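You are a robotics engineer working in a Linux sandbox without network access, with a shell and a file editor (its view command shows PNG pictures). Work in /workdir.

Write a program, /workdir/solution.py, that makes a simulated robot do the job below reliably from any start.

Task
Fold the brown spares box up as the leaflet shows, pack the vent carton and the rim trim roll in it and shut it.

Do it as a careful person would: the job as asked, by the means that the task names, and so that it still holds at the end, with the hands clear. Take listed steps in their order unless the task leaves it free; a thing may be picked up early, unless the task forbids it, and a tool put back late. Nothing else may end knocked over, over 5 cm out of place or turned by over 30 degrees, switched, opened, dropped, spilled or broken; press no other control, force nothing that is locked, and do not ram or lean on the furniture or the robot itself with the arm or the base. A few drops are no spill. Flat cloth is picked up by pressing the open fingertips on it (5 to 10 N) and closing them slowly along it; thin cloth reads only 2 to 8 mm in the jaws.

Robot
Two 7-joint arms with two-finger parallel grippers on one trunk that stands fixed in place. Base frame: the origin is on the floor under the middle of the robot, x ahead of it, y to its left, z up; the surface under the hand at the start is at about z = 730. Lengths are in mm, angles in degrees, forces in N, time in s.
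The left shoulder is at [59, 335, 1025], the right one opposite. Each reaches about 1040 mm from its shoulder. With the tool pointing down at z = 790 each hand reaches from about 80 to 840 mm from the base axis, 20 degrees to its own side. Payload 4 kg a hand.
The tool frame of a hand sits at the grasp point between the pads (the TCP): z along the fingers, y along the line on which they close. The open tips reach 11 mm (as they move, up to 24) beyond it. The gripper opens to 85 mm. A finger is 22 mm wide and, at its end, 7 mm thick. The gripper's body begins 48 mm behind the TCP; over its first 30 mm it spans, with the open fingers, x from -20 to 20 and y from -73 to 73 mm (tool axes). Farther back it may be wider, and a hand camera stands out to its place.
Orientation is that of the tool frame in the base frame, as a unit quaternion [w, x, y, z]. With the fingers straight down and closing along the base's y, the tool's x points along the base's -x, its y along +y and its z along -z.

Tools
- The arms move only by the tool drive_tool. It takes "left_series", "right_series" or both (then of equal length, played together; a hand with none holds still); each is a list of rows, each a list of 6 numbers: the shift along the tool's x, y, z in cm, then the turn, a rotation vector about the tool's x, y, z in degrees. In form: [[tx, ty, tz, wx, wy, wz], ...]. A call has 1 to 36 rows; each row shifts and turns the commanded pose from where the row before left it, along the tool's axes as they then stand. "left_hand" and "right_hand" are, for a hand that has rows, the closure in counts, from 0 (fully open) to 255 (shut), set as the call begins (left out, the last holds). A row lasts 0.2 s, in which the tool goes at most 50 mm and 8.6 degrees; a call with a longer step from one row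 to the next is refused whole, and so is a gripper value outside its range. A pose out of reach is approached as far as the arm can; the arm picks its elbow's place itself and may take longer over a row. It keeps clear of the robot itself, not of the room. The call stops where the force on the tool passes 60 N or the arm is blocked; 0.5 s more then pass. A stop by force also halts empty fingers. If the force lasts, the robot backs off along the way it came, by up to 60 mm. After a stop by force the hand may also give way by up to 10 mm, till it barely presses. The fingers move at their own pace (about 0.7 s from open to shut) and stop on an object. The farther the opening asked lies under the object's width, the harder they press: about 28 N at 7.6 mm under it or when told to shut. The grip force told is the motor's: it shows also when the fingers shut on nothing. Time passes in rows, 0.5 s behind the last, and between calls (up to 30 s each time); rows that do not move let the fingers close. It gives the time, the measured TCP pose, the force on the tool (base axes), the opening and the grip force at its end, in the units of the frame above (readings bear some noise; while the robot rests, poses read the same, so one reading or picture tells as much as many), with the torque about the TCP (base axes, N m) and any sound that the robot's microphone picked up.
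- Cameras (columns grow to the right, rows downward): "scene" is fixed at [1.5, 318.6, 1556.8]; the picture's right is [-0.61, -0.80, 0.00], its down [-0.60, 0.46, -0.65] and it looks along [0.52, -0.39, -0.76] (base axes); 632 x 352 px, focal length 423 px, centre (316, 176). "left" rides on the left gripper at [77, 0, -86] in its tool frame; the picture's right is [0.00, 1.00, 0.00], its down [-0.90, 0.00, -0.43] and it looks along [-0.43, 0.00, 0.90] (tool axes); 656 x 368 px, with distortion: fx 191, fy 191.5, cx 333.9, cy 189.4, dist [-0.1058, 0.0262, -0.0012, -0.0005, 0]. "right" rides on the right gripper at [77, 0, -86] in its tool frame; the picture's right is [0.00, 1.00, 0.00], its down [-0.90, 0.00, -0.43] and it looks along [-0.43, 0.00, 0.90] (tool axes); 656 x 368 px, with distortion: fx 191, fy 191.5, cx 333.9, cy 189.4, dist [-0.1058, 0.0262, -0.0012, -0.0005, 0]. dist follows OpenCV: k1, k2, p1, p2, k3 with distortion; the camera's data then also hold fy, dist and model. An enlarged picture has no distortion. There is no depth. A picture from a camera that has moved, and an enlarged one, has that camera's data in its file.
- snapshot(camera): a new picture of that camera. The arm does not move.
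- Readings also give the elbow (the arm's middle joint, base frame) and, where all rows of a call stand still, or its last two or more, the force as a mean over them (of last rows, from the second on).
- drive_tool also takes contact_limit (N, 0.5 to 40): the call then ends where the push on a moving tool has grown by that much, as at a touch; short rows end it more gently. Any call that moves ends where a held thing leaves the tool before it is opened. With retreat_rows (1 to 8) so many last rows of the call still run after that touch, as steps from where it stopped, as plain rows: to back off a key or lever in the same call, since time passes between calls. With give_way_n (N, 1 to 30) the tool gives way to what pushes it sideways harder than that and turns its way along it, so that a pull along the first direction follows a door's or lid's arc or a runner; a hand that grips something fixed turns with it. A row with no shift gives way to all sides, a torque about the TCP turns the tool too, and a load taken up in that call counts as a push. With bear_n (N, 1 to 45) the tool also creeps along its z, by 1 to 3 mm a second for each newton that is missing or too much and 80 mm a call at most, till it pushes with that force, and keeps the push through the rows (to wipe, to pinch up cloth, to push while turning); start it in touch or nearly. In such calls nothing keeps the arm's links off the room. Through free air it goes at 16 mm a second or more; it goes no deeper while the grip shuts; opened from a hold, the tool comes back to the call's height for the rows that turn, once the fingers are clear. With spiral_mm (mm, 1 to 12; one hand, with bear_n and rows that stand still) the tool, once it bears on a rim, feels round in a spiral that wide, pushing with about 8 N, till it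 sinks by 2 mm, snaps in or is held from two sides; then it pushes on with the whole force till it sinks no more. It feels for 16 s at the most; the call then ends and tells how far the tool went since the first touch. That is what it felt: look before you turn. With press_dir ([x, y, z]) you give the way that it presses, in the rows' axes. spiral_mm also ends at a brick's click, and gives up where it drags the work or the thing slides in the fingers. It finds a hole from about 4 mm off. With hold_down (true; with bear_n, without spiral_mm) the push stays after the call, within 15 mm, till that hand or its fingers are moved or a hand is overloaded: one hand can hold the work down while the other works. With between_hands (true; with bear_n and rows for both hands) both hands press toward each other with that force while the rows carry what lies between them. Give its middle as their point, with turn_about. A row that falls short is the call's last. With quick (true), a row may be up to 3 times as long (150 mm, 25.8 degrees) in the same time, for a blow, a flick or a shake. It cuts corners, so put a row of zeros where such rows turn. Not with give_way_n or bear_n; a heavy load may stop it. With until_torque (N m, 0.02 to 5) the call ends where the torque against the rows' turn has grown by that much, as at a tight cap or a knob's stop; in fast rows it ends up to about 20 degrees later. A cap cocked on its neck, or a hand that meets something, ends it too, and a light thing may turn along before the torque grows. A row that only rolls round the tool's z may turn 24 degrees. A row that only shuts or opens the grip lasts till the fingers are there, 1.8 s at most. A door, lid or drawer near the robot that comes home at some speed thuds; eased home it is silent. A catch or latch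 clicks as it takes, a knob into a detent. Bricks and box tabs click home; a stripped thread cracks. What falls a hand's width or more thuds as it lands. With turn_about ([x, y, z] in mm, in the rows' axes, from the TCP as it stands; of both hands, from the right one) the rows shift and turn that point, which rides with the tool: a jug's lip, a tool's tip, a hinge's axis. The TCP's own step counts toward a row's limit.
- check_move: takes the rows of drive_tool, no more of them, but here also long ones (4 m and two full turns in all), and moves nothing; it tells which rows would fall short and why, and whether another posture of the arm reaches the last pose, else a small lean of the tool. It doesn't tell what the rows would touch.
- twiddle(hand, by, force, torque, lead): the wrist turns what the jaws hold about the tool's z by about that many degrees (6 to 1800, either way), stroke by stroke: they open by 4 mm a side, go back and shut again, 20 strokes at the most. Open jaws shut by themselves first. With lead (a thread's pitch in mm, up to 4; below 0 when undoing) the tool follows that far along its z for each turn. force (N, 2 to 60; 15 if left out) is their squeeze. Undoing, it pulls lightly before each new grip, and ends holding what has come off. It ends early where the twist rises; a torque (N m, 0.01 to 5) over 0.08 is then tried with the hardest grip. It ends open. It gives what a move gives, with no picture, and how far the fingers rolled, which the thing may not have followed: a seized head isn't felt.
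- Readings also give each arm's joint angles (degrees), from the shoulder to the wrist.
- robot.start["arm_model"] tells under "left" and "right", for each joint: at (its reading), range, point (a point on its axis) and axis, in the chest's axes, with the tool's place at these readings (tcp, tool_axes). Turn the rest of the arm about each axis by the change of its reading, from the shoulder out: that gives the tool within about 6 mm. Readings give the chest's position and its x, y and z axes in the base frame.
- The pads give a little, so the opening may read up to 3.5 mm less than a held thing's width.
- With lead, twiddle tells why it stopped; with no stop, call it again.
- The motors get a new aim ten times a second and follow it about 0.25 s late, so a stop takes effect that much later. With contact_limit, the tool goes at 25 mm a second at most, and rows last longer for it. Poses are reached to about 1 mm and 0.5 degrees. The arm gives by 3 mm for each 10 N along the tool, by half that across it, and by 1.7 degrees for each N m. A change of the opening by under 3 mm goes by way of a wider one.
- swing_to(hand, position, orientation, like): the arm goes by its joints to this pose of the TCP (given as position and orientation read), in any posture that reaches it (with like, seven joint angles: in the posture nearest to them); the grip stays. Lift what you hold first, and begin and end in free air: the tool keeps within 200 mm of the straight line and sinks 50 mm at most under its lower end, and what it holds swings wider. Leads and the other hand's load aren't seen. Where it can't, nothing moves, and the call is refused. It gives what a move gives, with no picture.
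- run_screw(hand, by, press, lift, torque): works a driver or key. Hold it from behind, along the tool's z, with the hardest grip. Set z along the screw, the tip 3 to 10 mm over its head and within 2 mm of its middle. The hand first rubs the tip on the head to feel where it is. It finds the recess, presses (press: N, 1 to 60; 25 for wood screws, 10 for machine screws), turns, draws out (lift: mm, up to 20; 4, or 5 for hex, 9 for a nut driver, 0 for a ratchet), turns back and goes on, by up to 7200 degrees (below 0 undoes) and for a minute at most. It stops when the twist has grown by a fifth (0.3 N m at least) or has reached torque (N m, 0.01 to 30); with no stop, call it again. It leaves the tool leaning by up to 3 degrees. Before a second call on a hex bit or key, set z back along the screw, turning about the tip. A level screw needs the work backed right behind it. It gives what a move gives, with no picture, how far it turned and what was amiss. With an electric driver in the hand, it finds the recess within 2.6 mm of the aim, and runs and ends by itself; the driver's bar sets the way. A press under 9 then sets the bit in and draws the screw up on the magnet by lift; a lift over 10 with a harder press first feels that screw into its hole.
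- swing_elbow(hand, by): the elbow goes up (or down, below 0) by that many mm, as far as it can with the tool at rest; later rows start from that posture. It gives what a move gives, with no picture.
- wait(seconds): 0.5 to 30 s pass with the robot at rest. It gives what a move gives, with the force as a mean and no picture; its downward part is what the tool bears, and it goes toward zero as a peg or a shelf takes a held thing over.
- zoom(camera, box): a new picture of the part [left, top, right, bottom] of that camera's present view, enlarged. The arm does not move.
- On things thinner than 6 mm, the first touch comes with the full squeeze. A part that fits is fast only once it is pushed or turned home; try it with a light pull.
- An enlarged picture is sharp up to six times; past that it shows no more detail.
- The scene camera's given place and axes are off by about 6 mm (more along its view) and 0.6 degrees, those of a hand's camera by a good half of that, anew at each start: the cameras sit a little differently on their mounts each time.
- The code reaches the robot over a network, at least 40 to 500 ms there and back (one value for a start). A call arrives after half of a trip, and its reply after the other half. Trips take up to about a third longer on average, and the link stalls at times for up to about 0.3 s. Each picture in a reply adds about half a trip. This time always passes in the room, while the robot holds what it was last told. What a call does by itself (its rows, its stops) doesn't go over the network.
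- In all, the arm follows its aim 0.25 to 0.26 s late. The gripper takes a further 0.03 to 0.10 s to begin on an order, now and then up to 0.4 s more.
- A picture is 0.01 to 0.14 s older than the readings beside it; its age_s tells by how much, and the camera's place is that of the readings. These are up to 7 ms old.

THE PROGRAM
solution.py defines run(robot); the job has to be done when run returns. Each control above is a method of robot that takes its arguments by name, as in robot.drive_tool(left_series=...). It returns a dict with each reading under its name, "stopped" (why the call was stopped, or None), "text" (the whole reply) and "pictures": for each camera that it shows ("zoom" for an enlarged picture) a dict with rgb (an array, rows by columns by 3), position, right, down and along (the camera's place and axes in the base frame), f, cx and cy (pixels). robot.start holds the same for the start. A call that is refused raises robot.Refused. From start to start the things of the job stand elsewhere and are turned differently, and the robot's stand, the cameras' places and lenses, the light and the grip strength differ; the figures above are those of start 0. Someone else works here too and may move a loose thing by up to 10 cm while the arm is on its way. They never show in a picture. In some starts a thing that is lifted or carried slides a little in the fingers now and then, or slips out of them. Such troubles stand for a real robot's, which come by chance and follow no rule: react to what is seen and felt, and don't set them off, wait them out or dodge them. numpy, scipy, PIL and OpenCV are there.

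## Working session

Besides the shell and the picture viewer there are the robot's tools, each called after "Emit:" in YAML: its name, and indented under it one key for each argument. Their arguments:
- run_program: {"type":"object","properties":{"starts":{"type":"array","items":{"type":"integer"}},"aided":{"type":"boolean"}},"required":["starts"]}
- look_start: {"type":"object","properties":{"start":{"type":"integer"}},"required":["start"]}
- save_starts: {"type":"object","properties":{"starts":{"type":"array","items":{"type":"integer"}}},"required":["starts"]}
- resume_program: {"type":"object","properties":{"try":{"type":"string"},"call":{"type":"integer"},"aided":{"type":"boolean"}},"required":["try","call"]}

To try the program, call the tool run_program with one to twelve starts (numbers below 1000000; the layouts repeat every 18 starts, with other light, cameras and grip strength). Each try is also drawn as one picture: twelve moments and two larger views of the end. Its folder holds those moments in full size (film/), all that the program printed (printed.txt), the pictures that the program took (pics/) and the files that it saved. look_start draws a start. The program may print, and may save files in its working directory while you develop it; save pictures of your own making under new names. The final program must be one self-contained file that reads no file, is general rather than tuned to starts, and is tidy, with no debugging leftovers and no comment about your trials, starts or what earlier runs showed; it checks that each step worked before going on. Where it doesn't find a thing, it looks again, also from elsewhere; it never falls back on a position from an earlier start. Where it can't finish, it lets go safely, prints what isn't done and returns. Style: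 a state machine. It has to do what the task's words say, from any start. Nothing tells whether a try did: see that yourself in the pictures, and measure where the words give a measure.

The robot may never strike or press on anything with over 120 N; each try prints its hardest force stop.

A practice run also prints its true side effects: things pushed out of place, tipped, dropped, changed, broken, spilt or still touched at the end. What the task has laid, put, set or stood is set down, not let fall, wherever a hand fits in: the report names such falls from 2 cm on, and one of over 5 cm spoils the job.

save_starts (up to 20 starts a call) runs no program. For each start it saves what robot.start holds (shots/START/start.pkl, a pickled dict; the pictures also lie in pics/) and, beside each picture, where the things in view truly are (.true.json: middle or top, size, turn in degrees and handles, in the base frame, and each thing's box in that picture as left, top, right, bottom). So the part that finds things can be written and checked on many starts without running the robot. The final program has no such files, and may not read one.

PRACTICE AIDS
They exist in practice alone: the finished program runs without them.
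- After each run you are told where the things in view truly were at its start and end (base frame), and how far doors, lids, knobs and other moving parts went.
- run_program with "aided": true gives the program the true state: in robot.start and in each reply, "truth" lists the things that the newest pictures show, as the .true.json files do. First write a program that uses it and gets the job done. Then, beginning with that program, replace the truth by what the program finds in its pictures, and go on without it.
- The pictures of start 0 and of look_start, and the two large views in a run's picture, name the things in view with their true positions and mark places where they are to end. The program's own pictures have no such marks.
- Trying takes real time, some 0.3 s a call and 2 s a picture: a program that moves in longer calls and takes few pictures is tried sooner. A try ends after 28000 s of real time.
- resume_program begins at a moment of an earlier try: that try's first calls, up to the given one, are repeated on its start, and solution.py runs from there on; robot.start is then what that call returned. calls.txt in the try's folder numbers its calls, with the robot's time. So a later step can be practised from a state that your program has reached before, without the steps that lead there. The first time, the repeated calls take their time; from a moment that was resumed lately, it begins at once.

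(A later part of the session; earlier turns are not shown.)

```bash
cd /workdir; cat dev/src/d_motion.py dev/src/e_bench.py
```

```text
# ---------------------------------------------------------------------------------------------
# Hands
# ---------------------------------------------------------------------------------------------

# How a hand is held: the heading of its camera seen from above, and how far and toward which
# heading its wrist leans.
Stance = namedtuple("Stance", "camera lean toward", defaults=(0, 0))
UPRIGHT = Stance(180)
TIP = 24.0                  # from the TCP to the ends of the shut fingers
WRIST = 334.0               # from there back to the wrist
REACH = (275.0, 712.0)      # how near to and how far from its shoulder a wrist goes with ease
SHUT, OPEN = 0.0, 85.3


def tool_axes(pose):
    """A pose is the fingertips' place, the camera's heading and the wrist's lean along x and y."""
    lean = Rotation.from_rotvec(np.radians([-pose[5], pose[4], 0.0])).as_matrix()
    return lean @ turn(Z, pose[3]) * vec(1, -1, -1)


def tool_point(pose):
    return pose[:3] - TIP * tool_axes(pose)[:, 2]


class Hand:
    """One arm. Its fingertips are steered in the frame that the rig works in."""

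    POSTURE = (-17, 27, -60, 67, 23, 99, 143)       # elbow up and out
    JOINT_STIFFNESS = vec(1000, 1000, 1000, 1000, 480, 480, 480) * 1e3     # N mm per radian
    TOOL_GIVE = np.diag([0.14, 0.14, 0.31])         # mm per N

    def __init__(self, rig, side, start):
        self.rig = rig
        self.side = side
        self.outward = 1 if side == "left" else -1
        chest = np.array(start["chest axes"], float).T
        origin = np.array(start["chest position"], float)
        model = start["arm_model"][side]
        self.joint_zero = np.array(model["at"], float)
        self.joint_points = np.array(model["point"], float) @ chest.T + origin
        self.joint_axes = np.array(model["axis"], float) @ chest.T
        self.joint_axes /= np.linalg.norm(self.joint_axes, axis=1)[:, None]
        self.shoulder = self.joint_points[1]
        self.aim = self.measured()
        self.stance = UPRIGHT

    def reading(self, name):
        return np.array(self.rig.reply[f"{self.side}_{name}"], float)

    def wrap_camera(self, heading):
        """The same heading, within the range that the wrist turns through."""
        return wrap(heading, 135.0 if self.side == "left" else -135.0)

    def measured(self):
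        axes = Rotation.from_quat(np.roll(self.reading("orientation"), -1)).as_matrix()
        up = -axes[:, 2]
        lean = np.degrees(np.arccos(np.clip(up[2], -1, 1))) * up[:2] / max(np.hypot(*up[:2]), 1e-9)
        camera = tool_axes(np.r_[0, 0, 0, 0, lean]).T @ axes[:, 0]
        heading = self.wrap_camera(np.degrees(np.arctan2(-camera[1], camera[0])))
        return np.r_[self.reading("position") + TIP * axes[:, 2], heading, lean]

    @property
    def tip(self):
        return self.rig.frame.local(self.measured()[:3])

    @property
    def aimed_tip(self):
        return self.rig.frame.local(self.aim[:3])

    @property
    def force(self):
        return self.reading("force") @ self.rig.frame.axes

    @property
    def opening(self):
        return float(self.reading("gripper_width"))

    @property
    def holding(self):
        return self.opening > 1.5 and self.reading("grasp_force") > 5

    def strain(self, tips, stance, frame):
        """How far the wrist would be out of easy reach with the fingertips at these places (base frame)."""
        lean = stance.lean * np.array(cos_sin(frame.heading(stance.toward)))
        arm = tips - WRIST * tool_axes(np.r_[0, 0, 0, 0, lean])[:, 2] - self.shoulder
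        length = np.linalg.norm(arm, axis=-1, keepdims=True)
        level = np.maximum(np.sum(arm[..., :2] ** 2, axis=-1, keepdims=True), 1.0)
        return arm[..., :2] * length * (length - np.clip(length, *REACH)) / level

    def pose(self, tip, stance, frame=None):
        """The pose for that place and stance; the hand leans a little more where its reach asks for it."""
        frame = frame or self.rig.frame
        tip = frame.world(tip)
        relief = np.clip(-self.strain(tip, stance, frame) / WRIST, -0.3, 0.3)
        lean = stance.lean * np.array(cos_sin(frame.heading(stance.toward))) + np.degrees(relief)
        return np.r_[tip + 9 * np.linalg.norm(relief) * Z, self.wrap_camera(frame.heading(stance.camera)), lean]

    def compliance(self):
        """The matrix that tells how far a force on the fingertips bends the arm as it now stands."""
        rotation, shift, points, axes = np.eye(3), np.zeros(3), [], []
        for point, axis, angle in zip(self.joint_points, self.joint_axes,
                                      self.reading("joint angles") - self.joint_zero):
            points.append(rotation @ point + shift)
            axes.append(rotation @ axis)
            step = turn(axis, angle)
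            shift = shift + rotation @ (point - step @ point)
            rotation = rotation @ step
        pose = self.measured()
        at_tip = np.cross(axes, pose[:3] - np.array(points))
        at_tool = np.cross(axes, tool_point(pose) - np.array(points))
        tool = tool_axes(pose)
        give = at_tool.T @ (at_tip / self.JOINT_STIFFNESS[:, None]) + tool @ self.TOOL_GIVE @ tool.T
        return self.rig.frame.axes.T @ give @ self.rig.frame.axes

    def bend(self, force):
        """How far to aim beyond a contact to meet that force; no farther than the arm takes without stopping."""
        bend = self.compliance() @ force
        return bend * min(1.0, 33 / np.linalg.norm(bend))

    def path(self, *tips, stance=None):
        self.stance = stance or self.stance
        return [self.pose(tip, self.stance) for tip in tips]

    def move(self, *tips, stance=None, grip=None, **options):
        grips = {} if grip is None else {self: grip}
        return self.rig.drive({self: self.path(*tips, stance=stance)}, grips, **options)

    def sink(self, *tips, limit=6.0):
        """Goes where nothing should be in the way, gently enough to stop if something is.
        The arm follows short rows more exactly than long ones."""
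        if self.move(*tips, touch=limit, step=5):
            raise Setback(f"the {self.side} hand met something")

    def slide(self, tip, opening, step=4):
        """Moves along what is between the fingers. The robot takes that for a slip and stops, so it goes on."""
        for _ in range(3):
            with suppress(Slipped):
                self.move(tip, tip, grip=opening, step=step)
                return

    def lift_off(self, height):
        """The path that takes the load off the fingertips without dragging them, and then rises."""
        tip = self.measured()[:3]
        return [np.r_[tip + rise * Z, self.aim[3:]] for rise in (3, max(3, height - self.tip[2]))]

    def grip(self, opening):
        self.rig.drive({self: [self.aim] * 2}, {self: opening})

    def swing(self, pose, posture=None):
        """Goes by the joints. This also sets the hand's aim anew, which stops and loads leave a little off."""
        like = self.reading("joint angles") if posture is None else posture
        orientation = np.roll(Rotation.from_matrix(tool_axes(pose)).as_quat(), 1)
        reply = self.rig.call("swing_to", hand=self.side, position=tool_point(pose).tolist(),
                              orientation=orientation.tolist(), like=[float(angle) for angle in like])
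        if reply["stopped"]:
            raise Setback(reply["stopped"])
        self.aim = pose


class Rig:
    """The robot with its two hands and its latest readings."""

    def __init__(self, robot):
        self.robot = robot
        self.reply = robot.start
        self.sounds = ""
        self.frame = Frame(0, 0, TABLE_HEIGHT)
        self.left = Hand(self, "left", robot.start)
        self.right = Hand(self, "right", robot.start)
        self.hands = (self.left, self.right)

    def call(self, control, **arguments):
        try:
            reply = getattr(self.robot, control)(**arguments)
        except self.robot.Refused as refusal:
            raise Setback(f"{control} was refused: {refusal}") from refusal
        if "left_position" in reply:
            self.reply = reply
            self.sounds += str(reply.get("heard") or "")
            for hand in self.hands if reply["stopped"] else ():
                hand.aim = hand.measured()
        return reply

    def wait(self, seconds):
        self.call("wait", seconds=float(seconds))

    @staticmethod
    def subdivide(start, waypoints, step):
        poses = []
        for goal in waypoints:
            shift = np.linalg.norm(goal[:3] - start[:3])
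            angle = np.hypot(goal[3] - start[3], np.linalg.norm(goal[4:] - start[4:]))
            count = max(1, int(np.ceil(max(shift / step, angle / 7.0) - 1e-6)))
            poses += list(np.linspace(start, goal, count + 1)[1:])
            start = goal
        return poses

    @staticmethod
    def rows(poses):
        rows = []
        for start, goal in zip(poses, poses[1:]):
            axes = tool_axes(start)
            shift = (tool_point(goal) - tool_point(start)) @ axes / 10
            twist = Rotation.from_matrix(axes.T @ tool_axes(goal)).as_rotvec()
            rows.append(np.r_[shift, np.degrees(twist)].tolist())
        return rows

    def drive(self, paths, grips=None, step=40, touch=None):
        """Takes the hands along their paths. With touch, it tells whether so hard a touch ended the move."""
        paths = {hand: self.subdivide(hand.aim, path, step) for hand, path in paths.items()}
        length = max(map(len, paths.values()))
        for first in range(0, length, 36):
            arguments = {"contact_limit": touch} if touch else {}
            for hand, path in paths.items():
                poses = [path[min(i, len(path) - 1)] for i in range(first, min(first + 36, length))]
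                arguments[f"{hand.side}_series"] = self.rows([hand.aim] + poses)
                if grips and hand in grips:
                    arguments[f"{hand.side}_hand"] = round(np.interp(grips[hand], (SHUT, 42, OPEN), (255, 128, 0)))
                hand.aim = poses[-1]
            stopped = self.call("drive_tool", **arguments)["stopped"]
            if stopped and "left the tool" in stopped:
                raise Slipped(stopped)
            if stopped and touch:
                return True
            if stopped:
                raise Setback(stopped)
            for hand in paths:
                if np.linalg.norm(hand.measured()[:3] - hand.aim[:3]) > 12 + np.linalg.norm(hand.force):
                    hand.aim = hand.measured()
                    raise Setback(f"the {hand.side} hand fell short of its aim")
        return False


# ---------------------------------------------------------------------------------------------
# Keeping track of the things and moving them about
# ---------------------------------------------------------------------------------------------

# The front hand works at the front wall's end of the box, the rear hand at the lid's end.
FRONT, REAR = 1, -1
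HOME = {FRONT: vec(20, 130, 230), REAR: vec(20, -170, 230)}
PINNING = {FRONT: Stance(180, 30, 90), REAR: Stance(180, 30, 270)}
LOCKING = Stance(0, 25, 285)
LENGTHWISE = Stance(270)
TUCKING = Stance(270, 10, 0)
ANCHORING = Stance(270, 84, 90)

# The places that are hardest to reach, and the room that the fingers need round the blank.
FOLDING_REACH = [(end, (sign * x, y, z), stance) for sign in (1, -1) for end, x, y, z, stance in (
    (REAR, 160, -22, 0, UPRIGHT), (REAR, 138, -92, 14, UPRIGHT), (FRONT, 138, 92, 14, UPRIGHT),
    (REAR, 146, -235, 0, UPRIGHT), (FRONT, 62, -205, 3, PINNING[FRONT]), (FRONT, 0, 50, 60, UPRIGHT))]
SHUTTING_REACH = [(REAR, (18, 90, 110), TUCKING), (REAR, (10, -290, 120), LENGTHWISE),
                  (FRONT, (-18, 74, 59), ANCHORING)]
FINGER_ROOM = np.array([(x, y, 0) for x, y in (
    (152, -22), (-152, -22), (140, -235), (-140, -235), (0, 190), (0, -335), (140, 120), (-140, 120))], float)
HAND_ROOM = np.array([(185, y, 0) for y in (-260, -180, -100, -20, 60, 120)], float)

# Points on an open hand: toward its camera, along its jaws and above its fingertips.
HAND_SHAPE = np.array([(along, sign * across, up) for sign in (1, -1) for along, across, up in (
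    (11, 50, 13), (-11, 50, 13), (0, 60, 40), (20, 73, 72), (-20, 73, 72), (60, 16, 107), (99, 16, 107),
    (-55, 20, 114), (80, 47, 160))], float)


class Bench:
    """What is known of the table and the things on it, and the ways to shift them."""

    def __init__(self, robot):
        self.rig = Rig(robot)
        self.mounts = {hand: np.zeros(7) for hand in self.rig.hands}
        self.box = Thing("brown", blank_slabs(), 8.0)
        self.carton = Thing("blue", carton_slabs(*CARTON_SIZE), 4.0)
        self.roll = Thing("black", roll_slabs(), 5.0)
        self.loose_items = [self.carton, self.roll]
        self.loose_hinges = set()
        self.height = TABLE_HEIGHT
        self.table = None
        self.place = None       # where the box is to lie
        self.hand = {}

    # --- looking

    def views(self, *hands):
        return [View(self.rig.call("snapshot", camera=hand.side)["pictures"][hand.side], self.mounts[hand])
                for hand in hands or self.rig.hands]

    def survey(self, attempt):
        """Finds the table, the box and the items from high up, each attempt from another place."""
        rig = self.rig
        x, y = ((470, 200), (400, 260), (520, 150))[attempt % 3]
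        rig.frame = Frame(0, 0, self.height)
        rig.drive({hand: [np.r_[hand.aim[:2], max(hand.aim[2], self.height + 350), hand.aim[3:]],
                          np.r_[420, hand.outward * np.clip(hand.outward * hand.aim[1], 120, 400),
                                self.height + 370, hand.aim[3:]]] for hand in rig.hands},
                  dict.fromkeys(rig.hands, SHUT))
        for hand in rig.hands:
            hand.swing(hand.pose((x, y * hand.outward, 390), UPRIGHT), Hand.POSTURE)
        views = self.views()
        self.table = TableMap(views, self.height)
        self.box.state.update(x=450.0, y=-100.0, yaw=0.0, handed=1)
        if not locate(self.box, views, PLACE, 360, 18, np.arange(0, 360, 10), self.on_table, self.mounts.values()):
            raise Setback("the box is not to be seen")
        if abs(self.box.state["yaw"]) > 90:
            self.box.state.update(yaw=wrap(self.box.state["yaw"] + 180), handed=-1)
        for item in self.loose_items:
            item.state.update(x=450.0, y=100.0)
            if not self.locate_item(item, views, 450):
                raise Setback(f"the {item.slabs[0].name} is not to be seen")
        self.table.mark_obstacles([self.box] + self.loose_items)
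        self.hand = dict(zip((FRONT, REAR), rig.hands[::self.box.state["handed"]]))
        self.place = self.choose_place(FOLDING_REACH)
        rig.frame = self.box.frame

    def on_table(self, points):
        return self.table.from_edge(points) > 0

    def locate_item(self, item, views, span):
        if item is self.roll:
            return locate(item, views, dict(x=30.0, y=30.0), span, 8, [0], self.on_table)
< truncated lines 318-322 >
... before, readings = self.box, self.box.state, []
        spreads = dict(PLACE, **dict.fromkeys(self.loose_hinges, 6.0))
        for guess in [{}, *shapes[:1], *shapes[-1:]]:
            box.state = dict(before, **guess)
            agreement = locate(box, views, spreads, 144, 12, np.arange(-30, 31, 6))
            if agreement and shapes:
                read_hinges(box, views, shapes)
                agreement = fit(box, views, dict(spreads, **dict.fromkeys(shapes[0], 6.0)))
            readings.append((agreement, box.state))
            if agreement > SURE:
                break
        agreement, box.state = max(readings, key=lambda reading: reading[0])
        if agreement < FOUND:
            box.state = before
            raise Setback("the box is not to be seen")
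        self.rig.frame = box.frame

    def go_home(self, frame=None):
        rig = self.rig
        paths = {hand: [hand.pose(HOME[end], UPRIGHT, frame or self.place)] for end, hand in self.hand.items()}
        if any(np.abs(path[0] - hand.aim).max() > 2 or hand.opening > 2 for hand, path in paths.items()):
            rig.drive(paths, dict.fromkeys(rig.hands, SHUT))
        for hand in rig.hands:
            hand.stance = UPRIGHT
            hand.swing(hand.aim)

    def look_round(self):
        self.go_home()
        views = self.views()
        self.follow_box(views)
        for item in self.loose_items:
            self.locate_item(item, views, 128)

    def check_place(self):
        """Looks whether the box lies at its place with nothing in the way."""
        self.look_round()
        if self.off_place() > 18 or any(self.in_the_way(item, [self.box.frame], 12) for item in self.loose_items):
            raise Misplaced("the things are not where the work needs them")

    def off_place(self):
        ends = [(0, 150, 0), (0, -250, 0)]
        return np.linalg.norm(self.box.frame.world(ends) - self.place.world(ends), axis=1).max()

    def feel_table(self):
        """Measures the table's height by a touch on the box's floor."""
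        self.go_home()
        hand = self.hand[FRONT if self.box.state["y"] * self.box.state["handed"] > 0 else REAR]
        other = self.hand[REAR] if hand is self.hand[FRONT] else self.hand[FRONT]
        self.follow_box(self.views())
        aside = self.rig.frame.world((0, 0, 230)) + 260 * other.outward * Y
        self.rig.drive({hand: hand.path((0, 0, 40), stance=UPRIGHT), other: other.path(self.rig.frame.local(aside))})
        if not hand.move((0, 0, -30), touch=4):
            raise Setback("the table was not felt")
        hand.move(hand.aimed_tip - 3 * Z)
        lowest = hand.measured()[2] - 9 * np.radians(np.linalg.norm(hand.aim[4:]))
        hand.move((0, 0, 80))
        spot = self.box.frame.origin
        self.follow_box(self.views(other))
        if np.abs(self.box.frame.local(spot)[:2]).max() > 60:
            raise Setback("the box was not under the finger")
        self.height = self.place.origin[2] = lowest - CARD
        for thing in [self.box] + self.loose_items:
            thing.state["z"] = self.height

    def calibrate(self):
        """Finds how the hand cameras sit on their mounts, from views of the blank with the wrists turned."""
        views, places = [], []
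        for twist, shift in ((0, (0, 0, 0)), (90, (-40, -60, -50)), (180, (-80, -20, -30))):
            self.rig.drive({hand: [hand.pose(HOME[end] + shift, Stance(180 + end * twist), self.place)]
                            for end, hand in self.hand.items()})
            views += self.views()
            self.follow_box(views[-2:])
            places.append(self.box.frame.origin)
        self.go_home()
        if np.ptp(places, axis=0).max() > 25:
            raise Setback("the box moved between the views")
        agreement = [fit(self.box, views, PLACE, self.mounts.values()) for _ in range(2)][-1]
        if agreement < 0.85:
            for mount in self.mounts.values():
                mount[:] = 0
            raise Setback("the views of the box do not agree")

    # --- planning

    def choose_place(self, reaches):
        """The place for the box that the hands reach best, with room round it and few items to move."""
        handed, origin = self.box.state["handed"], self.box.frame.origin
        square = Frame(0, 0, 0, 0, handed)
        places = np.array([(x, y, self.height) for x in range(340, 640, 10) for y in range(-320, 321, 10)], float)

        def strain(reaches):
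            return np.max([np.linalg.norm(self.hand[end].strain(places + square.world(tip), stance, square), axis=1)
                           for end, tip, stance in reaches], axis=0)

        support = self.table.from_edge(places[:, None] + square.world(FINGER_ROOM)).min(axis=1)
        room = self.table.from_obstacles(places[:, None] + square.world(np.r_[HAND_ROOM, FINGER_ROOM])).min(axis=1)
        costs = ((strain(reaches) / 25) ** 2 + 0.7 * (strain(SHUTTING_REACH) > 0)
                 + (np.maximum(12 - support, 0) / 8) ** 2 + (np.maximum(30 - room, 0) / 20) ** 2 + 50 * (room < 3)
                 + np.linalg.norm(places - origin, axis=1) / 500)
        outline = square.world(self.box.frame.local(self.box.edges()[0]))[:, :2]
        taken = cKDTree(np.r_[outline, square.world(FINGER_ROOM)[:, :2]])
        for item in self.loose_items:
            gaps, _ = taken.query(item.edges()[0][::4, :2] - places[:, None, :2], distance_upper_bound=60)
            costs += (gaps.min(axis=1) < 25) + np.maximum(45 - gaps.min(axis=1), 0) / 150
        return Frame(*places[costs.argmin()], 0.0, handed)

    def box_way(self):
        """The frames through which the box goes from where it lies to its place."""
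        here = self.box.frame
        count = 2 + int(self.off_place() / 8)
        return [Frame(*origin, yaw, here.handed) for origin, yaw in
                zip(np.linspace(here.origin, self.place.origin, count), np.linspace(here.yaw, 0, count))]

    def ground_taken(self, frames):
        points = self.box.frame.local(self.box.edges()[0])
        return cKDTree(np.vstack([frame.world(points) for frame in frames] + [frames[-1].world(FINGER_ROOM)])[:, :2])

    def in_the_way(self, item, frames, margin):
        return self.ground_taken(frames).query(item.edges()[0][:, :2])[0].min() < margin

    def hand_room(self, tips, heading, item):
        """The room round the open, upright hand at these places, when it is there for that item."""
        points = np.asarray(tips)[..., None, :] + HAND_SHAPE @ turn(Z, heading).T
        others = np.vstack([thing.edges()[0] for thing in [self.box] + self.loose_items if thing is not item])
        others = np.vstack([others[others[:, 2] > self.height + 8], 1e4 * Z])
        return np.minimum(cKDTree(others).query(points)[0],
                          self.table.from_obstacles(points) + 0.15 * HAND_SHAPE[:, 2]).min(axis=-1)

    def parking_place(self, item, frames):
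        hand = self.rig.left
        places = np.array([(x, y, self.height) for x in range(240, 800, 10) for y in range(-100, 600, 10)], float)
        half = np.ptp(item.corners[0], axis=0)[:2] / 2
        rim = places[:, None, :2] + half * np.array([(x, y) for x in (-1, 0, 1) for y in (-1, 0, 1)])
        gaps = self.ground_taken(frames).query(rim, distance_upper_bound=60)[0].min(axis=1)
        usable = (gaps > 20) & (self.table.from_edge(rim).min(axis=1) > 15)
        usable &= (self.hand_room(places, 180, item) > 18) & (self.table.from_obstacles(places) > 60)
        usable &= (places - self.place.origin) @ Y > 0
        for other in self.loose_items:
            usable &= (other is item) | (np.linalg.norm(places - other.frame.origin, axis=1) > 95)
        if not usable.any():
            raise Setback(f"there is no room to put the {item.slabs[0].name} aside")
        costs = (np.linalg.norm(places - item.frame.origin, axis=1) + 4 * np.maximum(45 - gaps, 0)
                 + 3 * np.maximum(60 - self.table.from_edge(rim).min(axis=1), 0)
                 + 5 * np.linalg.norm(hand.strain(places, UPRIGHT, Frame(0, 0, 0)), axis=1))
        return places[usable][costs[usable].argmin()]

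    # --- moving things

    def arrange(self, reaches):
        """Puts aside what is in the way and brings the box to the best place for the work."""
        self.look_round()
        self.place = self.choose_place(reaches)
        for item in self.loose_items:
            if self.in_the_way(item, self.box_way(), 8) or self.in_the_way(item, [self.place], 20):
                spot = self.parking_place(item, self.box_way())
                self.pick_up(item, 34)
                self.put_down(item, [spot], 34)
                self.look_round()
        for attempt in range(4):
            if self.off_place() < 8 + 3 * attempt:
                return
            if any(self.in_the_way(item, self.box_way()[1:], 3) for item in self.loose_items):
                raise Misplaced("an item is in the box's way")
            (self.pull_box if self.box.state["inner wall"] > 80 else self.drag_box)()
            self.look_round()
        raise Setback("the box does not follow the fingers")

    def drag_box(self):
        """Slides the box with one finger pressed on its floor and one on its lid."""
        rig = self.rig
        spots = {self.hand[FRONT]: vec(0, 0, CARD), self.hand[REAR]: vec(0, -245, CARD)}
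        rig.drive({hand: hand.path(spot + 90 * Z, stance=UPRIGHT) for hand, spot in spots.items()})
        if rig.drive({hand: hand.path(spot + 9 * Z) for hand, spot in spots.items()}, step=5, touch=6):
            raise Setback("a finger met something above the box")
        rig.drive({hand: hand.path(spot - hand.bend(10 * Z)) for hand, spot in spots.items()}, step=4)
        for _ in range(4):
            self.follow_box(self.views())
            if any(np.linalg.norm(hand.tip - spot) > 60 for hand, spot in spots.items()):
                raise Misplaced("a finger is not on the box")
            if self.off_place() < 6:
                break
            way, paths = self.box_way(), {}
            pulls = {hand: hand.tip - way[-1].local(way[0].world(hand.tip)) for hand in spots}
            longest = max(5.0, *map(np.linalg.norm, pulls.values()))
            for hand, pull in pulls.items():
                # A finger that the box turns about presses lightly, or it would act as a brake.
                press = 5 + 12 * np.linalg.norm(pull) / longest
                pull /= max(np.linalg.norm(pull), 5.0)
                tip = hand.tip + 3 * pull + hand.bend(press * (0.4 * pull - Z))
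                paths[hand] = [hand.pose(tip, UPRIGHT, frame) for frame in way]
            rig.drive(paths)
            self.box.state.update(x=self.place.origin[0], y=self.place.origin[1], yaw=0.0)
        rig.drive({hand: hand.lift_off(80) for hand in rig.hands})

    def pull_box(self):
        """Slides the box by its finished front wall."""
        hand, way = self.hand[FRONT], self.box_way()
        hold = vec(0, 78.3, 33)
        hand.move(hold + 40 * Z, stance=UPRIGHT, grip=40)
        self.follow_box(self.views())
        hand.move(hold + 30 * Z)
        hand.sink(hold)
        hand.grip(SHUT)
        if not 6 < hand.opening < 14:
            raise Setback("the front wall is not between the fingers")
        rear = self.hand[REAR]
        self.rig.drive({hand: [hand.pose(hold, UPRIGHT, frame) for frame in way],
                        rear: [rear.pose(HOME[REAR], UPRIGHT, frame) for frame in way]})
        self.box.state.update(x=self.place.origin[0], y=self.place.origin[1], yaw=0.0)
        self.rig.frame = self.box.frame
        hand.grip(30)
        hand.move(hold + 60 * Z)

    def pick_up(self, item, clearance):
        """Takes the item in the left hand and lifts it so high above the table."""
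        rig, hand = self.rig, self.rig.left
        rig.frame = Frame(0, 0, self.height)
        rig.right.move((self.place.origin[0], min(self.place.origin[1] - 280, -300), 260), stance=UPRIGHT)
        for height in (max(hand.tip[2], 220), 60, 60):
            before = item.frame.origin
            headings = np.arange(180, 450, 30) if item is self.roll else (item.state["yaw"] - 165) % 180 + vec(165, 345)
            heading = max(headings[headings < 455], key=lambda heading: (
                min(self.hand_room(before, heading, item), 25) - (heading - 180) / 40))
            spot = rig.frame.local(before)
            hand.move(spot * (1, 1, 0) + height * Z, stance=Stance(heading), grip=OPEN)
            if not self.locate_item(item, self.views(hand), 128):
                raise Setback(f"the {item.slabs[0].name} is not to be seen")
            if np.linalg.norm(item.frame.origin - before) > 30:
                raise Misplaced(f"the {item.slabs[0].name} has moved")
            if height == 60 and np.linalg.norm(item.frame.origin - before) < 5:
                break
        spot = rig.frame.local(item.frame.origin) + 2 * Z
        hand.move(spot + 35 * Z)
        hand.sink(spot)
        width = np.ptp(item.corners[0][:, 1])
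        hand.grip(width - 12)
        if not hand.holding or abs(hand.opening - width) > 7:
            raise Setback(f"the {item.slabs[0].name} is not between the fingers")
        hand.move(spot * (1, 1, 0) + (clearance + 2) * Z, step=15)

    def put_down(self, item, route, clearance, yaw=0.0):
        """Carries the item along the route (base frame) and sets it down on what lies at its end."""
        rig, hand = self.rig, self.rig.left
        width = np.ptp(item.corners[0][:, 1])
        spot = rig.frame.local(route[-1]) + 2 * Z
        hand.move(*(rig.frame.local(point) * (1, 1, 0) + (clearance + 2) * Z for point in route),
                  stance=Stance(180 + yaw), step=20)
        if not hand.holding or abs(hand.opening - width) > 12:
            raise Setback(f"the {item.slabs[0].name} slipped from the fingers")
        hand.move(spot - 4 * Z, touch=4)
        if hand.tip[2] > spot[2] + 16:
            raise Setback(f"the {item.slabs[0].name} met something on its way down")
        hand.grip(width + 14)
        item.state.update(x=route[-1][0], y=route[-1][1], z=route[-1][2], yaw=yaw)
        hand.move(spot + 70 * Z, step=20)
        hand.move(spot * (1, 1, 0) + 230 * Z)

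    def let_go(self):
        """Sets down what is held, and lifts both hands clear."""
        rig = self.rig
        rig.frame = Frame(0, 0, self.height)
        for hand in rig.hands:
            if hand.holding:
                if hand.opening > 15:
                    rig.drive({hand: [np.r_[hand.aim[:2], self.height - 2, hand.aim[3:]]]}, touch=4)
                hand.grip(min(hand.opening + 25, OPEN))
        middle = (rig.left.tip[1] + rig.right.tip[1]) / 2
        for hand in sorted(rig.hands, key=lambda hand: -hand.tip[2]):
            path = hand.lift_off(200)
            apart = max(0.0, 150 - hand.outward * (hand.tip[1] - middle))
            rig.drive({hand: path + [path[-1] + np.r_[apart * hand.outward * Y, 0, 0, 0]]}, step=25)
```

```bash
cd /workdir; sed -n 78,100p dev/src/e_bench.py; echo ......; cat dev/src/f_job.py
```

```text
    def on_table(self, points):
        return self.table.from_edge(points) > 0

    def locate_item(self, item, views, span):
        if item is self.roll:
            return locate(item, views, dict(x=30.0, y=30.0), span, 8, [0], self.on_table)
        return locate(item, views, PLACE, span, 8, np.arange(0, 180, 15), self.on_table)

    def follow_box(self, views, shapes=()):
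        """Brings the box's place up to date, and reads which of the given shapes it has."""
        box, before, readings = self.box, self.box.state, []
        spreads = dict(PLACE, **dict.fromkeys(self.loose_hinges, 6.0))
        for guess in [{}, *shapes[:1], *shapes[-1:]]:
            box.state = dict(before, **guess)
            agreement = locate(box, views, spreads, 144, 12, np.arange(-30, 31, 6))
            if agreement and shapes:
                read_hinges(box, views, shapes)
                agreement = fit(box, views, dict(spreads, **dict.fromkeys(shapes[0], 6.0)))
            readings.append((agreement, box.state))
            if agreement > SURE:
                break
        agreement, box.state = max(readings, key=lambda reading: reading[0])
......
# ---------------------------------------------------------------------------------------------
# The job
# ---------------------------------------------------------------------------------------------

PAD = 11.0                  # half the width of a finger
ROLL_X = -20.0              # where the front wall is worked on
WALL_FACE = 82.0            # where a finger bears on its outer face
PADS = 6.5                  # half the thickness of the two shut fingers at their tips

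# The shapes that the front wall rests in: from flat to half rolled, and rolled right over.
HALF_ROLLED = {"front wall": 51.0, "wall top": 55.0, "inner wall": 27.0}
ROLLED = {"front wall": 90.0, "wall top": 86.0, "inner wall": 94.0}
FRONT_SHAPES = [{name: share * angle for name, angle in HALF_ROLLED.items()}
                for share in np.arange(0, 1.45, 0.1)] + [ROLLED]

# The shapes that the lid rests in: from shut to tucked in loosely, and open.
TUCKED_GAPE = 15
LID_SHAPES = ([{"back wall": 87.0, "lid": 93.0 - gape, "flap": 87.0} for gape in range(0, 15, 2)]
              + [{"back wall": wall, "lid": lid, "flap": 55.0} for wall, lid in ((83.0, 68.0), (70.0, 55.0))]
              + [{"back wall": wall, "lid": lid, "flap": 53.0} for lid in (45.0, 30.0, 15.0, 0.0) for wall in (52.0, 42.0)])


def lid_point(wall, lid, distance):
    """A point on the lid's outer face, so far from its hinge; both angles count from the table."""
    (c, s), (cl, sl) = cos_sin(wall), cos_sin(lid)
    return vec(0, BACK_HINGE - BACK_LENGTH * c - distance * cl - CARD / 2 * sl,
               CARD / 2 + BACK_LENGTH * s + distance * sl - CARD / 2 * cl)


def flap_point(gape, fold, distance):
    """A point on the flap's outer face, with the back wall upright and the lid so far from shut."""
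    (c, s), (cf, sf) = cos_sin(gape), cos_sin(gape - fold)
    return vec(0, BACK_HINGE + LID_LENGTH * c + distance * cf - CARD / 2 * sf,
               CARD / 2 + BACK_LENGTH + LID_LENGTH * s + distance * sf + CARD / 2 * cf)


class Job(Bench):
    """The state machine. Each step is a state; 'arrange' and 'recover' lead back to the step at hand."""

    TRIES = 4               # for each step
    ARRANGEMENTS = 10       # in all

    def __init__(self, robot):
        super().__init__(robot)
        self.steps = {
            "find the things": lambda: self.survey(self.setbacks["find the things"]),
            "feel the table": self.feel_table,
            "calibrate the cameras": self.calibrate,
            "fold the far side": partial(self.fold_side, "far"),
            "fold the near side": partial(self.fold_side, "near"),
            "fold the back ears": partial(self.fold_ears, "back"),
            "fold the front ears": partial(self.fold_ears, "front"),
            "roll the front wall": self.roll_front_wall,
            "fold the far wing": partial(self.fold_wing, "far"),
            "fold the near wing": partial(self.fold_wing, "near"),
            "fold the flap": self.fold_flap,
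            "raise the back wall": self.raise_back_wall,
            "pack the vent carton": partial(self.pack, self.carton),
            "pack the rim trim roll": partial(self.pack, self.roll),
            "shut the lid": self.shut_lid}
        self.to_do = list(self.steps)
        self.setbacks = Counter()
        self.pinned = None
        self.inner_wall_creased = False

    def run(self):
        state = self.to_do[0]
        while state != "end":
            try:
                state = self.enter(state)
            except Setback as setback:
                print(f"{state}: {setback}")
                state = self.after(state, setback)
        print("Not done: " + ", ".join(self.to_do) if self.to_do else "The box is packed and shut.")

    def enter(self, state):
        """Does the work of a state and names the next one."""
        if state in ("recover", "give up"):
            self.let_go()
            if state == "give up":
                return "end"
        elif state == "arrange":
            self.let_go()
            self.arrange(FOLDING_REACH if self.loose_items else SHUTTING_REACH)
        else:
            self.steps[state]()
            self.to_do.remove(state)
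        return self.to_do[0] if self.to_do else "end"

    def after(self, state, setback):
        if state == "give up":
            return "end"
        misplaced = isinstance(setback, Misplaced)
        counter, limit = ("arrange", self.ARRANGEMENTS) if misplaced else (self.to_do[0], self.TRIES)
        self.setbacks[counter] += 1
        if self.setbacks[counter] >= limit:
            return "give up"
        return "arrange" if misplaced else "recover"

    # --- holding the box down

    def pin(self, end, x, y, force, against=(0, 0), stance=None):
        """Presses the box on the table with one hand, braced against a push. Returns the other hand."""
        holder, worker = self.hand[end], self.hand[-end]
        spot = vec(x, y, CARD)
        self.rig.drive({holder: holder.path(spot + 70 * Z, stance=stance or PINNING[end]),
                        worker: worker.path((20, y - end * 230, 210), stance=UPRIGHT)})
        self.hold_down(holder, worker, spot, vec(*against, force))
        return worker

    def hold_down(self, holder, worker, spot, force):
        """Presses on that spot of the box, and has the worker look where the box then lies."""
        holder.sink(spot + 9 * Z)
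        holder.move(spot + 3 * Z, spot - holder.bend(force), step=7)
        meant = self.rig.frame.world(spot)
        self.follow_box(self.views(worker))
        if np.linalg.norm(self.rig.frame.world(spot) - meant) > 8:
            raise Misplaced("the box has moved")
        if holder.force[2] < force[2] / 2:
            raise Setback("the finger does not hold the box")
        self.pinned = holder, holder.tip, worker.aimed_tip

    def follow_pin(self):
        """Shifts the box frame by as much as the pinning finger has been pushed along."""
        holder, tip, waiting = self.pinned
        shift = self.rig.frame.axes @ (holder.tip - tip)
        self.box.state["x"] += shift[0]
        self.box.state["y"] += shift[1]
        self.rig.frame = self.box.frame

    def inspect(self, worker, shapes):
        worker.move(self.pinned[2])
        self.follow_box(self.views(worker), shapes)

    def unpin(self):
        holder = self.pinned[0]
        self.rig.drive({holder: holder.lift_off(90)}, step=20)

    # --- folding

    def set_against_edge(self, hand, edge, outward, push):
        """Puts the fingertips on the table and presses them against the edge of a flat panel."""
        hand.move(edge + 7 * outward + 70 * Z)
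        hand.sink(edge + 7 * outward + 6 * Z)
        give = hand.compliance()
        down = give @ (4 * Z) + Z
        hand.move(edge + 7 * outward - down, edge - outward - down, edge - give @ (push * outward + 4 * Z), step=4)
        if hand.force @ outward < push / 2.5:
            raise Setback("the finger slid over the panel's edge")
        return give

    def fold_panel(self, hand, name, hinge, outward, length, angle, press, dwell):
        """Folds a short panel up and over to that angle, and holds it there while the crease sets."""
        def at(angle, radius, up=0.0):
            c, s = cos_sin(angle)
            return hinge + (radius * c + PAD) * outward + (radius * s + up) * Z

        def load(angle, radial, across=3.0):
            c, s = cos_sin(angle)
            return give @ ((radial * c + across * s) * outward + (radial * s - across * c) * Z)

        def reached():
            x, z = (hand.tip - hinge) @ outward - PAD, hand.tip[2] - CARD / 2
            return np.degrees(np.arctan2(z, x))

        rest, radius = self.box.state[name], length - 7
        if rest < 15:
            # The flat panel is lifted by the friction on its edge; then the finger fits under it.
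            give = self.set_against_edge(hand, at(0, length), outward, 17)
            hand.move(*(at(a, length, -0.5) - load(a, 16) for a in (10, 20, 30, 35)))
            hand.move(at(25, length + 12), at(0, length + 10, 1))
            self.follow_pin()
        else:
            start = at(rest, length) * (1, 1, 0) + 12 * outward + max(1.0, rest / 4) * Z
            hand.move(start * (1, 1, 0) + 70 * Z)
            hand.sink(start)
            give = hand.compliance()
        sweep = [(0, at(0, length, 1) - load(0, 4, 0)), (5, at(5, length, -2) - load(5, 7, 0))]
        sweep += [(a, at(a, length, -5) - load(a, 6)) for a in (15, 25, 35, 45)]
        sweep += [(a, at(a, radius) - load(a, 0, 4)) for a in range(60, min(angle, 135) + 1, 15)]
        hand.move(*(point for a, point in sweep if a >= rest - 15), step=12)
        hand.move(at(angle, radius, 2) - give @ (press * Z + 2 * outward), step=5)
        for _ in range(3):
            if reached() > angle - 1.5:
                break
            hand.move(hand.aimed_tip + 1.2 * (at(angle, radius) - at(reached(), radius)), step=5)
        if dwell:
            self.rig.wait(dwell)
        hand.move(*(at(a, radius, 6) for a in np.arange(angle - 5, 89, -15)),
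                  at(70, length + 5, 8), at(0, length - 10, 75))
        self.box.state[name] = 0.55 * angle
        self.loose_hinges.add(name)
        self.inspect(hand, angles_of(name, 0, 115, 5))
        return self.box.state[name]

    def fold_to(self, hand, name, hinge, outward, length, least, folds):
        """Folds the panel, harder each time, until it stays at the least angle."""
        if self.setbacks[self.to_do[0]]:
            self.inspect(hand, angles_of(name, 0, 115, 5))
        for fold in folds:
            if self.box.state[name] >= least or self.fold_panel(hand, name, hinge, outward, length, *fold) >= least:
                return self.unpin()
        raise Setback(f"the {name} does not stay up")

    def fold_side(self, where):
        sign = SIDES[where]
        self.check_place()
        hand = self.pin(FRONT, -62 * sign, 20, 38, against=(-8 * sign, 0))
        self.fold_to(hand, f"{where} side", vec(sign * SIDE_HINGE, -15, 0), sign * X, SIDE_LENGTH, 77,
                     [(142, 10, 18), (148, 14, 20), (155, 16, 20)])

    def fold_ears(self, which):
        end = FRONT if which == "front" else REAR
        self.check_place()
        hand = self.pin(-end, 0, -42 * end, 28)
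        for where, sign in SIDES.items():
            def at(angle, height=14.0):
                c, s = cos_sin(angle)
                off = CARD / 2 + max(PAD * abs(c) + PADS * abs(s), 7.5 * abs(c) + 12.7 * abs(s))
                return vec(sign * (SIDE_HINGE - 36 * s + off * c), end * (EAR_HINGE + 36 * c + off * s), height)

            name = f"{where} {which} ear"
            for _ in range(2):
                hand.move(at(-55, 90))
                hand.sink(at(-55), limit=8)
                hand.move(*(at(a) for a in (*range(-40, 156, 15), 170, 170)))
                hand.move(*(at(a) for a in range(155, 59, -15)), at(60, 90))
                self.box.state[name] = 88.0
                self.inspect(hand, angles_of(name, -30, 90, 15))
                if self.box.state[name] > 50:
                    break
            else:
                raise Setback(f"the {name} does not stay in")
        self.unpin()

    def roll_front_wall(self):
        """Raises the front wall, rolls its inner wall over the ears and locks its tabs in the floor."""
        self.check_place()
        hand = self.pin(REAR, ROLL_X, -45, 30, against=(0, -3), stance=LOCKING)
        if self.setbacks[self.to_do[0]]:
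            self.inspect(hand, FRONT_SHAPES)
        if self.box.state["front wall"] < 80:
            if self.inner_wall_creased:
                self.straddle_front_wall(hand)
            else:
                if self.box.state["front wall"] < 15:
                    self.crease_wall_top(hand)
                self.raise_front_wall(hand)
            self.pinch_front_wall(hand)
        self.lock_front_wall(hand)

    @staticmethod
    def at_front_edge(angle, radius, up=0.0, hinge=FRONT_HINGE):
        c, s = cos_sin(angle)
        return vec(ROLL_X, hinge + radius * c + PADS, radius * s + up)

    @staticmethod
    def front_load(angle, radial, across):
        c, s = cos_sin(angle)
        return vec(0, radial * c + across * s, radial * s - across * c)

    def crease_wall_top(self, hand):
        """Lifts the flat inner wall by the friction on its edge, so that it stays off the table."""
        at = partial(self.at_front_edge, hinge=129)
        give = self.set_against_edge(hand, self.at_front_edge(0, FRONT_LENGTH), Y, 14)
        hand.move(*(at(a, 47, -0.5) - give @ self.front_load(a, 15, 2) for a in range(10, 51, 10)))
        hand.move(at(35, 62), at(0, 62, 1))
        self.follow_pin()

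    def raise_front_wall(self, hand):
        """Swings the wall up and brings its inner wall over until that is level."""
        at = self.at_front_edge
        if hand.tip[2] > 20:
            hand.move(at(0, FRONT_LENGTH + 12, 70))
            hand.sink(at(0, FRONT_LENGTH + 12, 3))
        give = hand.compliance()
        hand.move(at(0, FRONT_LENGTH + 1, 1), step=6)
        self.box.state.update(HALF_ROLLED)
        hand.move(*(at(a, FRONT_LENGTH - 0.2 * a, -min(a / 3, 5))
                    - give @ self.front_load(a, max(7 - a / 10, 1), 1.5) for a in np.arange(6, 91, 3.5)))
        hand.move(*(vec(ROLL_X, 83.5 - 31 * c, 48 + 31 * s) for c, s in map(cos_sin, range(75, 14, -5))))
        if hand.force[2] < 1.2:
            raise Setback("the front wall slipped from under the finger")
        hand.move((ROLL_X, 57, 55))
        hand.move(*[(ROLL_X, 66.5, 54)] * 3, grip=45)

    def straddle_front_wall(self, hand):
        """Brings up a wall that has sprung back half way: one finger outside it, one on its inner wall."""
        def pose(y, z, lean):
            c, s = cos_sin(lean)
            return hand.pose((ROLL_X, y - 21.5 * c - 2.5 * s, z + 21.5 * s - 2.5 * c), Stance(180, lean, 90))

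        outside = FRONT_HINGE + 45 * cos_sin(self.box.state["front wall"])[0] + 6
        self.rig.drive({hand: [pose(outside + 25, 80, 30)]}, {hand: 42})
        self.rig.drive({hand: [pose(outside, 40, 30), pose(outside - 4, 28, 30), pose(WALL_FACE + 6, 33, 30),
                               pose(WALL_FACE + 1, 34, 30), pose(WALL_FACE + 1, 38, 15),
                               pose(WALL_FACE + 2, 40, 0)]}, step=4)

    def pinch_front_wall(self, hand):
        """Takes the inner wall down with one fingertip, and then shuts the hand on both walls.
        An open finger curls if it has to slide, so the tip follows the inner wall's arc until that hangs
        steeply. Only then does it slide down to the floor, where the pad bears on the wall's edge."""
        hand.move(*((ROLL_X, y, z) for y, z in ((66.5, 43), (67.5, 32), (71.5, 24)) if z < hand.tip[2]), step=4)
        self.inner_wall_creased = True
        hand.slide((ROLL_X, 68, 19), 29)
        hand.slide((ROLL_X, 68.5, 6), 29)
        for _ in range(3):
            for opening, height in ((33, -1), (27, 2), (20, 3.5), (12, 4.5), (SHUT, 5), (SHUT, 8), (SHUT, 11)):
                hand.slide((ROLL_X, 83.5 - max(opening, 10) / 2, height), opening)
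                if 7 < hand.opening < 12:
                    return
        raise Setback("the inner wall did not come down")

    def lock_front_wall(self, hand):
        """While one hand keeps the wall pinched, the other presses on its top until the tabs click home."""
        presser = self.hand[REAR]
        top = vec(72, 75.3, WALL_HEIGHT + 2)
        self.rig.drive({presser: presser.lift_off(85) + presser.path(top + 35 * Z)}, step=20)
        if hand.holding:
            top[1] = hand.tip[1] - 3.5
        presser.sink(top + 9 * Z)
        presser.move(top - presser.bend(38 * Z), step=4)
        if hand.holding:
            hand.grip(5)
            hand.grip(34)
        self.rig.drive({presser: presser.lift_off(100), hand: hand.lift_off(100)}, step=20)
        self.box.state.update(ROLLED, **{f"{where} side": 89.0 for where in SIDES})
        self.loose_hinges -= {f"{where} side" for where in SIDES}
        self.go_home()
        self.follow_box(self.views(), FRONT_SHAPES)
        if self.box.state["front wall"] < 80 or "click" not in self.rig.sounds:
            raise Setback("the front wall is not locked")

    def fold_wing(self, where):
        sign = SIDES[where]
        self.check_place()
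        hand = self.pin(FRONT, -62 * sign, -205, 38, against=(-8 * sign, 0))
        self.fold_to(hand, f"{where} wing", vec(sign * WING_HINGE, -235, 0), sign * X, WING_LENGTH, 91,
                     [(168, 5, 3), (170, 5, 5), (174, 6, 10)])

    def fold_flap(self):
        """The flap is only creased: its spring against the front wall is what keeps the lid shut."""
        self.check_place()
        hand = self.pin(FRONT, 0, -160, 38, against=(0, 8))
        hand.move(hand.aimed_tip, stance=LENGTHWISE)
        self.fold_to(hand, "flap", vec(0, FLAP_HINGE, 0), -Y, FLAP_LENGTH, 40, [(98, 0, 0), (102, 0, 0)])

    def raise_back_wall(self):
        """Takes the lid by its flap and swings it up until the back wall has stood upright."""
        def pose(angle):
            stance = Stance(180, 0.4 * angle, 90)
            (c, s), (cl, sl) = cos_sin(angle), cos_sin(stance.lean)
            tip = lid_point(min(90, 0.9 * angle), angle, LID_LENGTH + 0.5)
            return hand.pose(tip + 14.5 * vec(0, sl, cl) + CARD / 2 * vec(0, s, c), stance)

        self.check_place()
        hand = self.pin(FRONT, 0, -20, 25)
        hand.move((0, -290, 80), grip=50)
        hand.sink((0, -288, 14))
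        hand.move(*[(0, -279, 16)] * 3, grip=SHUT)
        if not 1.5 < hand.opening < 8:
            raise Setback("the flap is not between the fingers")
        self.rig.drive({hand: [pose(angle) for angle in range(5, 101, 5)]})
        self.rig.wait(5)
        self.rig.drive({hand: [pose(angle) for angle in range(90, 49, -10)]})
        hand.grip(40)
        hand.move(hand.aimed_tip + 50 * vec(0, *cos_sin(70)))
        hand.move((20, -290, 240), stance=UPRIGHT)
        self.box.state["back wall"] = 42.0
        self.loose_hinges |= {"back wall", "lid"}
        self.follow_box(self.views(hand), angles_of("back wall", 0, 90, 3))
        self.unpin()
        if self.box.state["back wall"] < 25:
            raise Setback("the back wall does not stay up")

    # --- packing and shutting

    def pack(self, item):
        self.look_round()
        frame = self.box.frame
        spot = frame.world((-34 if item is self.carton else 46, -2, CARD))
        route, clearance = [spot], WALL_HEIGHT + 14
        if frame.local(item.frame.origin)[1] < BACK_HINGE:
            route = [frame.world((152, y, 0)) for y in (-300, -60)] + route
            clearance = max(clearance, self.box.edges()[0][:, 2].max() - self.height - 92)
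        self.pick_up(item, clearance)
        self.put_down(item, route, clearance, frame.yaw)
        views = self.views(self.rig.left)
        self.follow_box(views)
        if not self.locate_item(item, views, 128) or not self.in_box(item):
            raise Setback(f"the {item.slabs[0].name} is not in the box")
        self.loose_items.remove(item)

    def in_box(self, item):
        return np.all(np.abs(self.box.frame.local(item.edges()[0])[:, :2]) < (SIDE_HINGE, FRONT_HINGE))

    def shut_lid(self):
        self.go_home()
        self.follow_box(self.views(), LID_SHAPES)
        if self.gape() > TUCKED_GAPE:
            self.tuck_flap()
            self.go_home()
            self.follow_box(self.views(), LID_SHAPES)
        if self.gape() > TUCKED_GAPE:
            raise Setback("the flap did not stay in")
        hand, other = self.hand[REAR], self.hand[FRONT]
        self.rig.drive({hand: hand.path((0, 45, 110)), other: other.path((20, 260, 230))})
        hand.sink((0, 45, WALL_HEIGHT - 3), limit=12)
        hand.move(*[hand.aimed_tip] * 5, (0, 45, 150), step=10)
        # A gape shows best from low down at the side.
        self.rig.drive({hand: hand.path((-80, -110, 150)), other: other.path((-80, 130, 150))})
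        self.box.state.update(LID_SHAPES[0])
        self.follow_box(self.views(), LID_SHAPES)
        if self.gape() > 5:
            raise Setback("the lid does not stay shut")
        self.go_home()

    def gape(self):
        return 180 - self.box.state["back wall"] - self.box.state["lid"]

    def tuck_flap(self):
        """With the box held by its front wall, brings the lid over and steers its flap in behind that wall."""
        def on_flap(gape, fold):
            # The pull on the flap draws the back wall out a little.
            return flap_point(gape, fold, 22) + beyond - (2 + gape / 7.5) * Y

        holder, hand = self.hand[FRONT], self.hand[REAR]
        if any(self.hand[end].strain(self.box.frame.world(tip), stance, self.box.frame).any()
               for end, tip, stance in SHUTTING_REACH):
            raise Misplaced("the box is out of reach")
        top = vec(-18, 75, WALL_HEIGHT + 11)
        self.rig.drive({holder: holder.path(top + (0, 40, 110), top + 40 * Z, stance=ANCHORING),
                        hand: hand.path((20, -200, 260))})
        self.hold_down(holder, hand, top, 30 * Z)
        hand.move((10, -290, 240), (10, -290, 120), stance=LENGTHWISE)
        hand.move(*(lid_point(0.9 * a, a, 154.7) + (10, -PAD, -18) for a in range(45, 86, 10)),
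                  *(lid_point(min(90, 0.9 * a), a, 135) + (10, -PAD, 0) for a in range(95, 136, 10)), step=15)
        hand.move(*(lid_point(90, a, 135) + (10, -PAD, 0) for a in (145, 149)), stance=TUCKING, step=8)
        beyond, fold = vec(18, PAD, 1), min(self.box.state["flap"], 60)
        corner = flap_point(31, fold, 0)
        hand.move(corner + (18, -PAD, 2), corner + beyond + Z, flap_point(31, fold, 20) + beyond, step=6)
        give = hand.compliance()
        hand.move(*(on_flap(gape, fold) - give @ vec(0, (fold - 50) / 8, 1.5)
                    for gape, fold in ((30, 65), (29, 75), (28, 88), (26, 96), (22, 101))), step=3)
        lag = hand.aimed_tip - hand.tip
        hand.move(*(on_flap(gape, fold) + lag for gape, fold in ((22, 101), (17, 102), (13, 101), (8.5, 98))), step=3)
        # The finger leaves the flap sideways, or it would draw the lid up again.
        clear = vec(18, hand.tip[1] + 14, WALL_HEIGHT + 2)
        hand.move(clear, clear, step=3)
        hand.move(clear + (0, 4, 60), step=10)
        holder.move(holder.tip + 4 * Z, holder.tip + (0, 60, 20), step=10)
        self.rig.drive({holder: holder.path(holder.aimed_tip + (0, 40, 120)), hand: hand.path((20, 0, 230))})
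        self.box.state.update(LID_SHAPES[4])


def run(robot):
    Job(robot).run()
```

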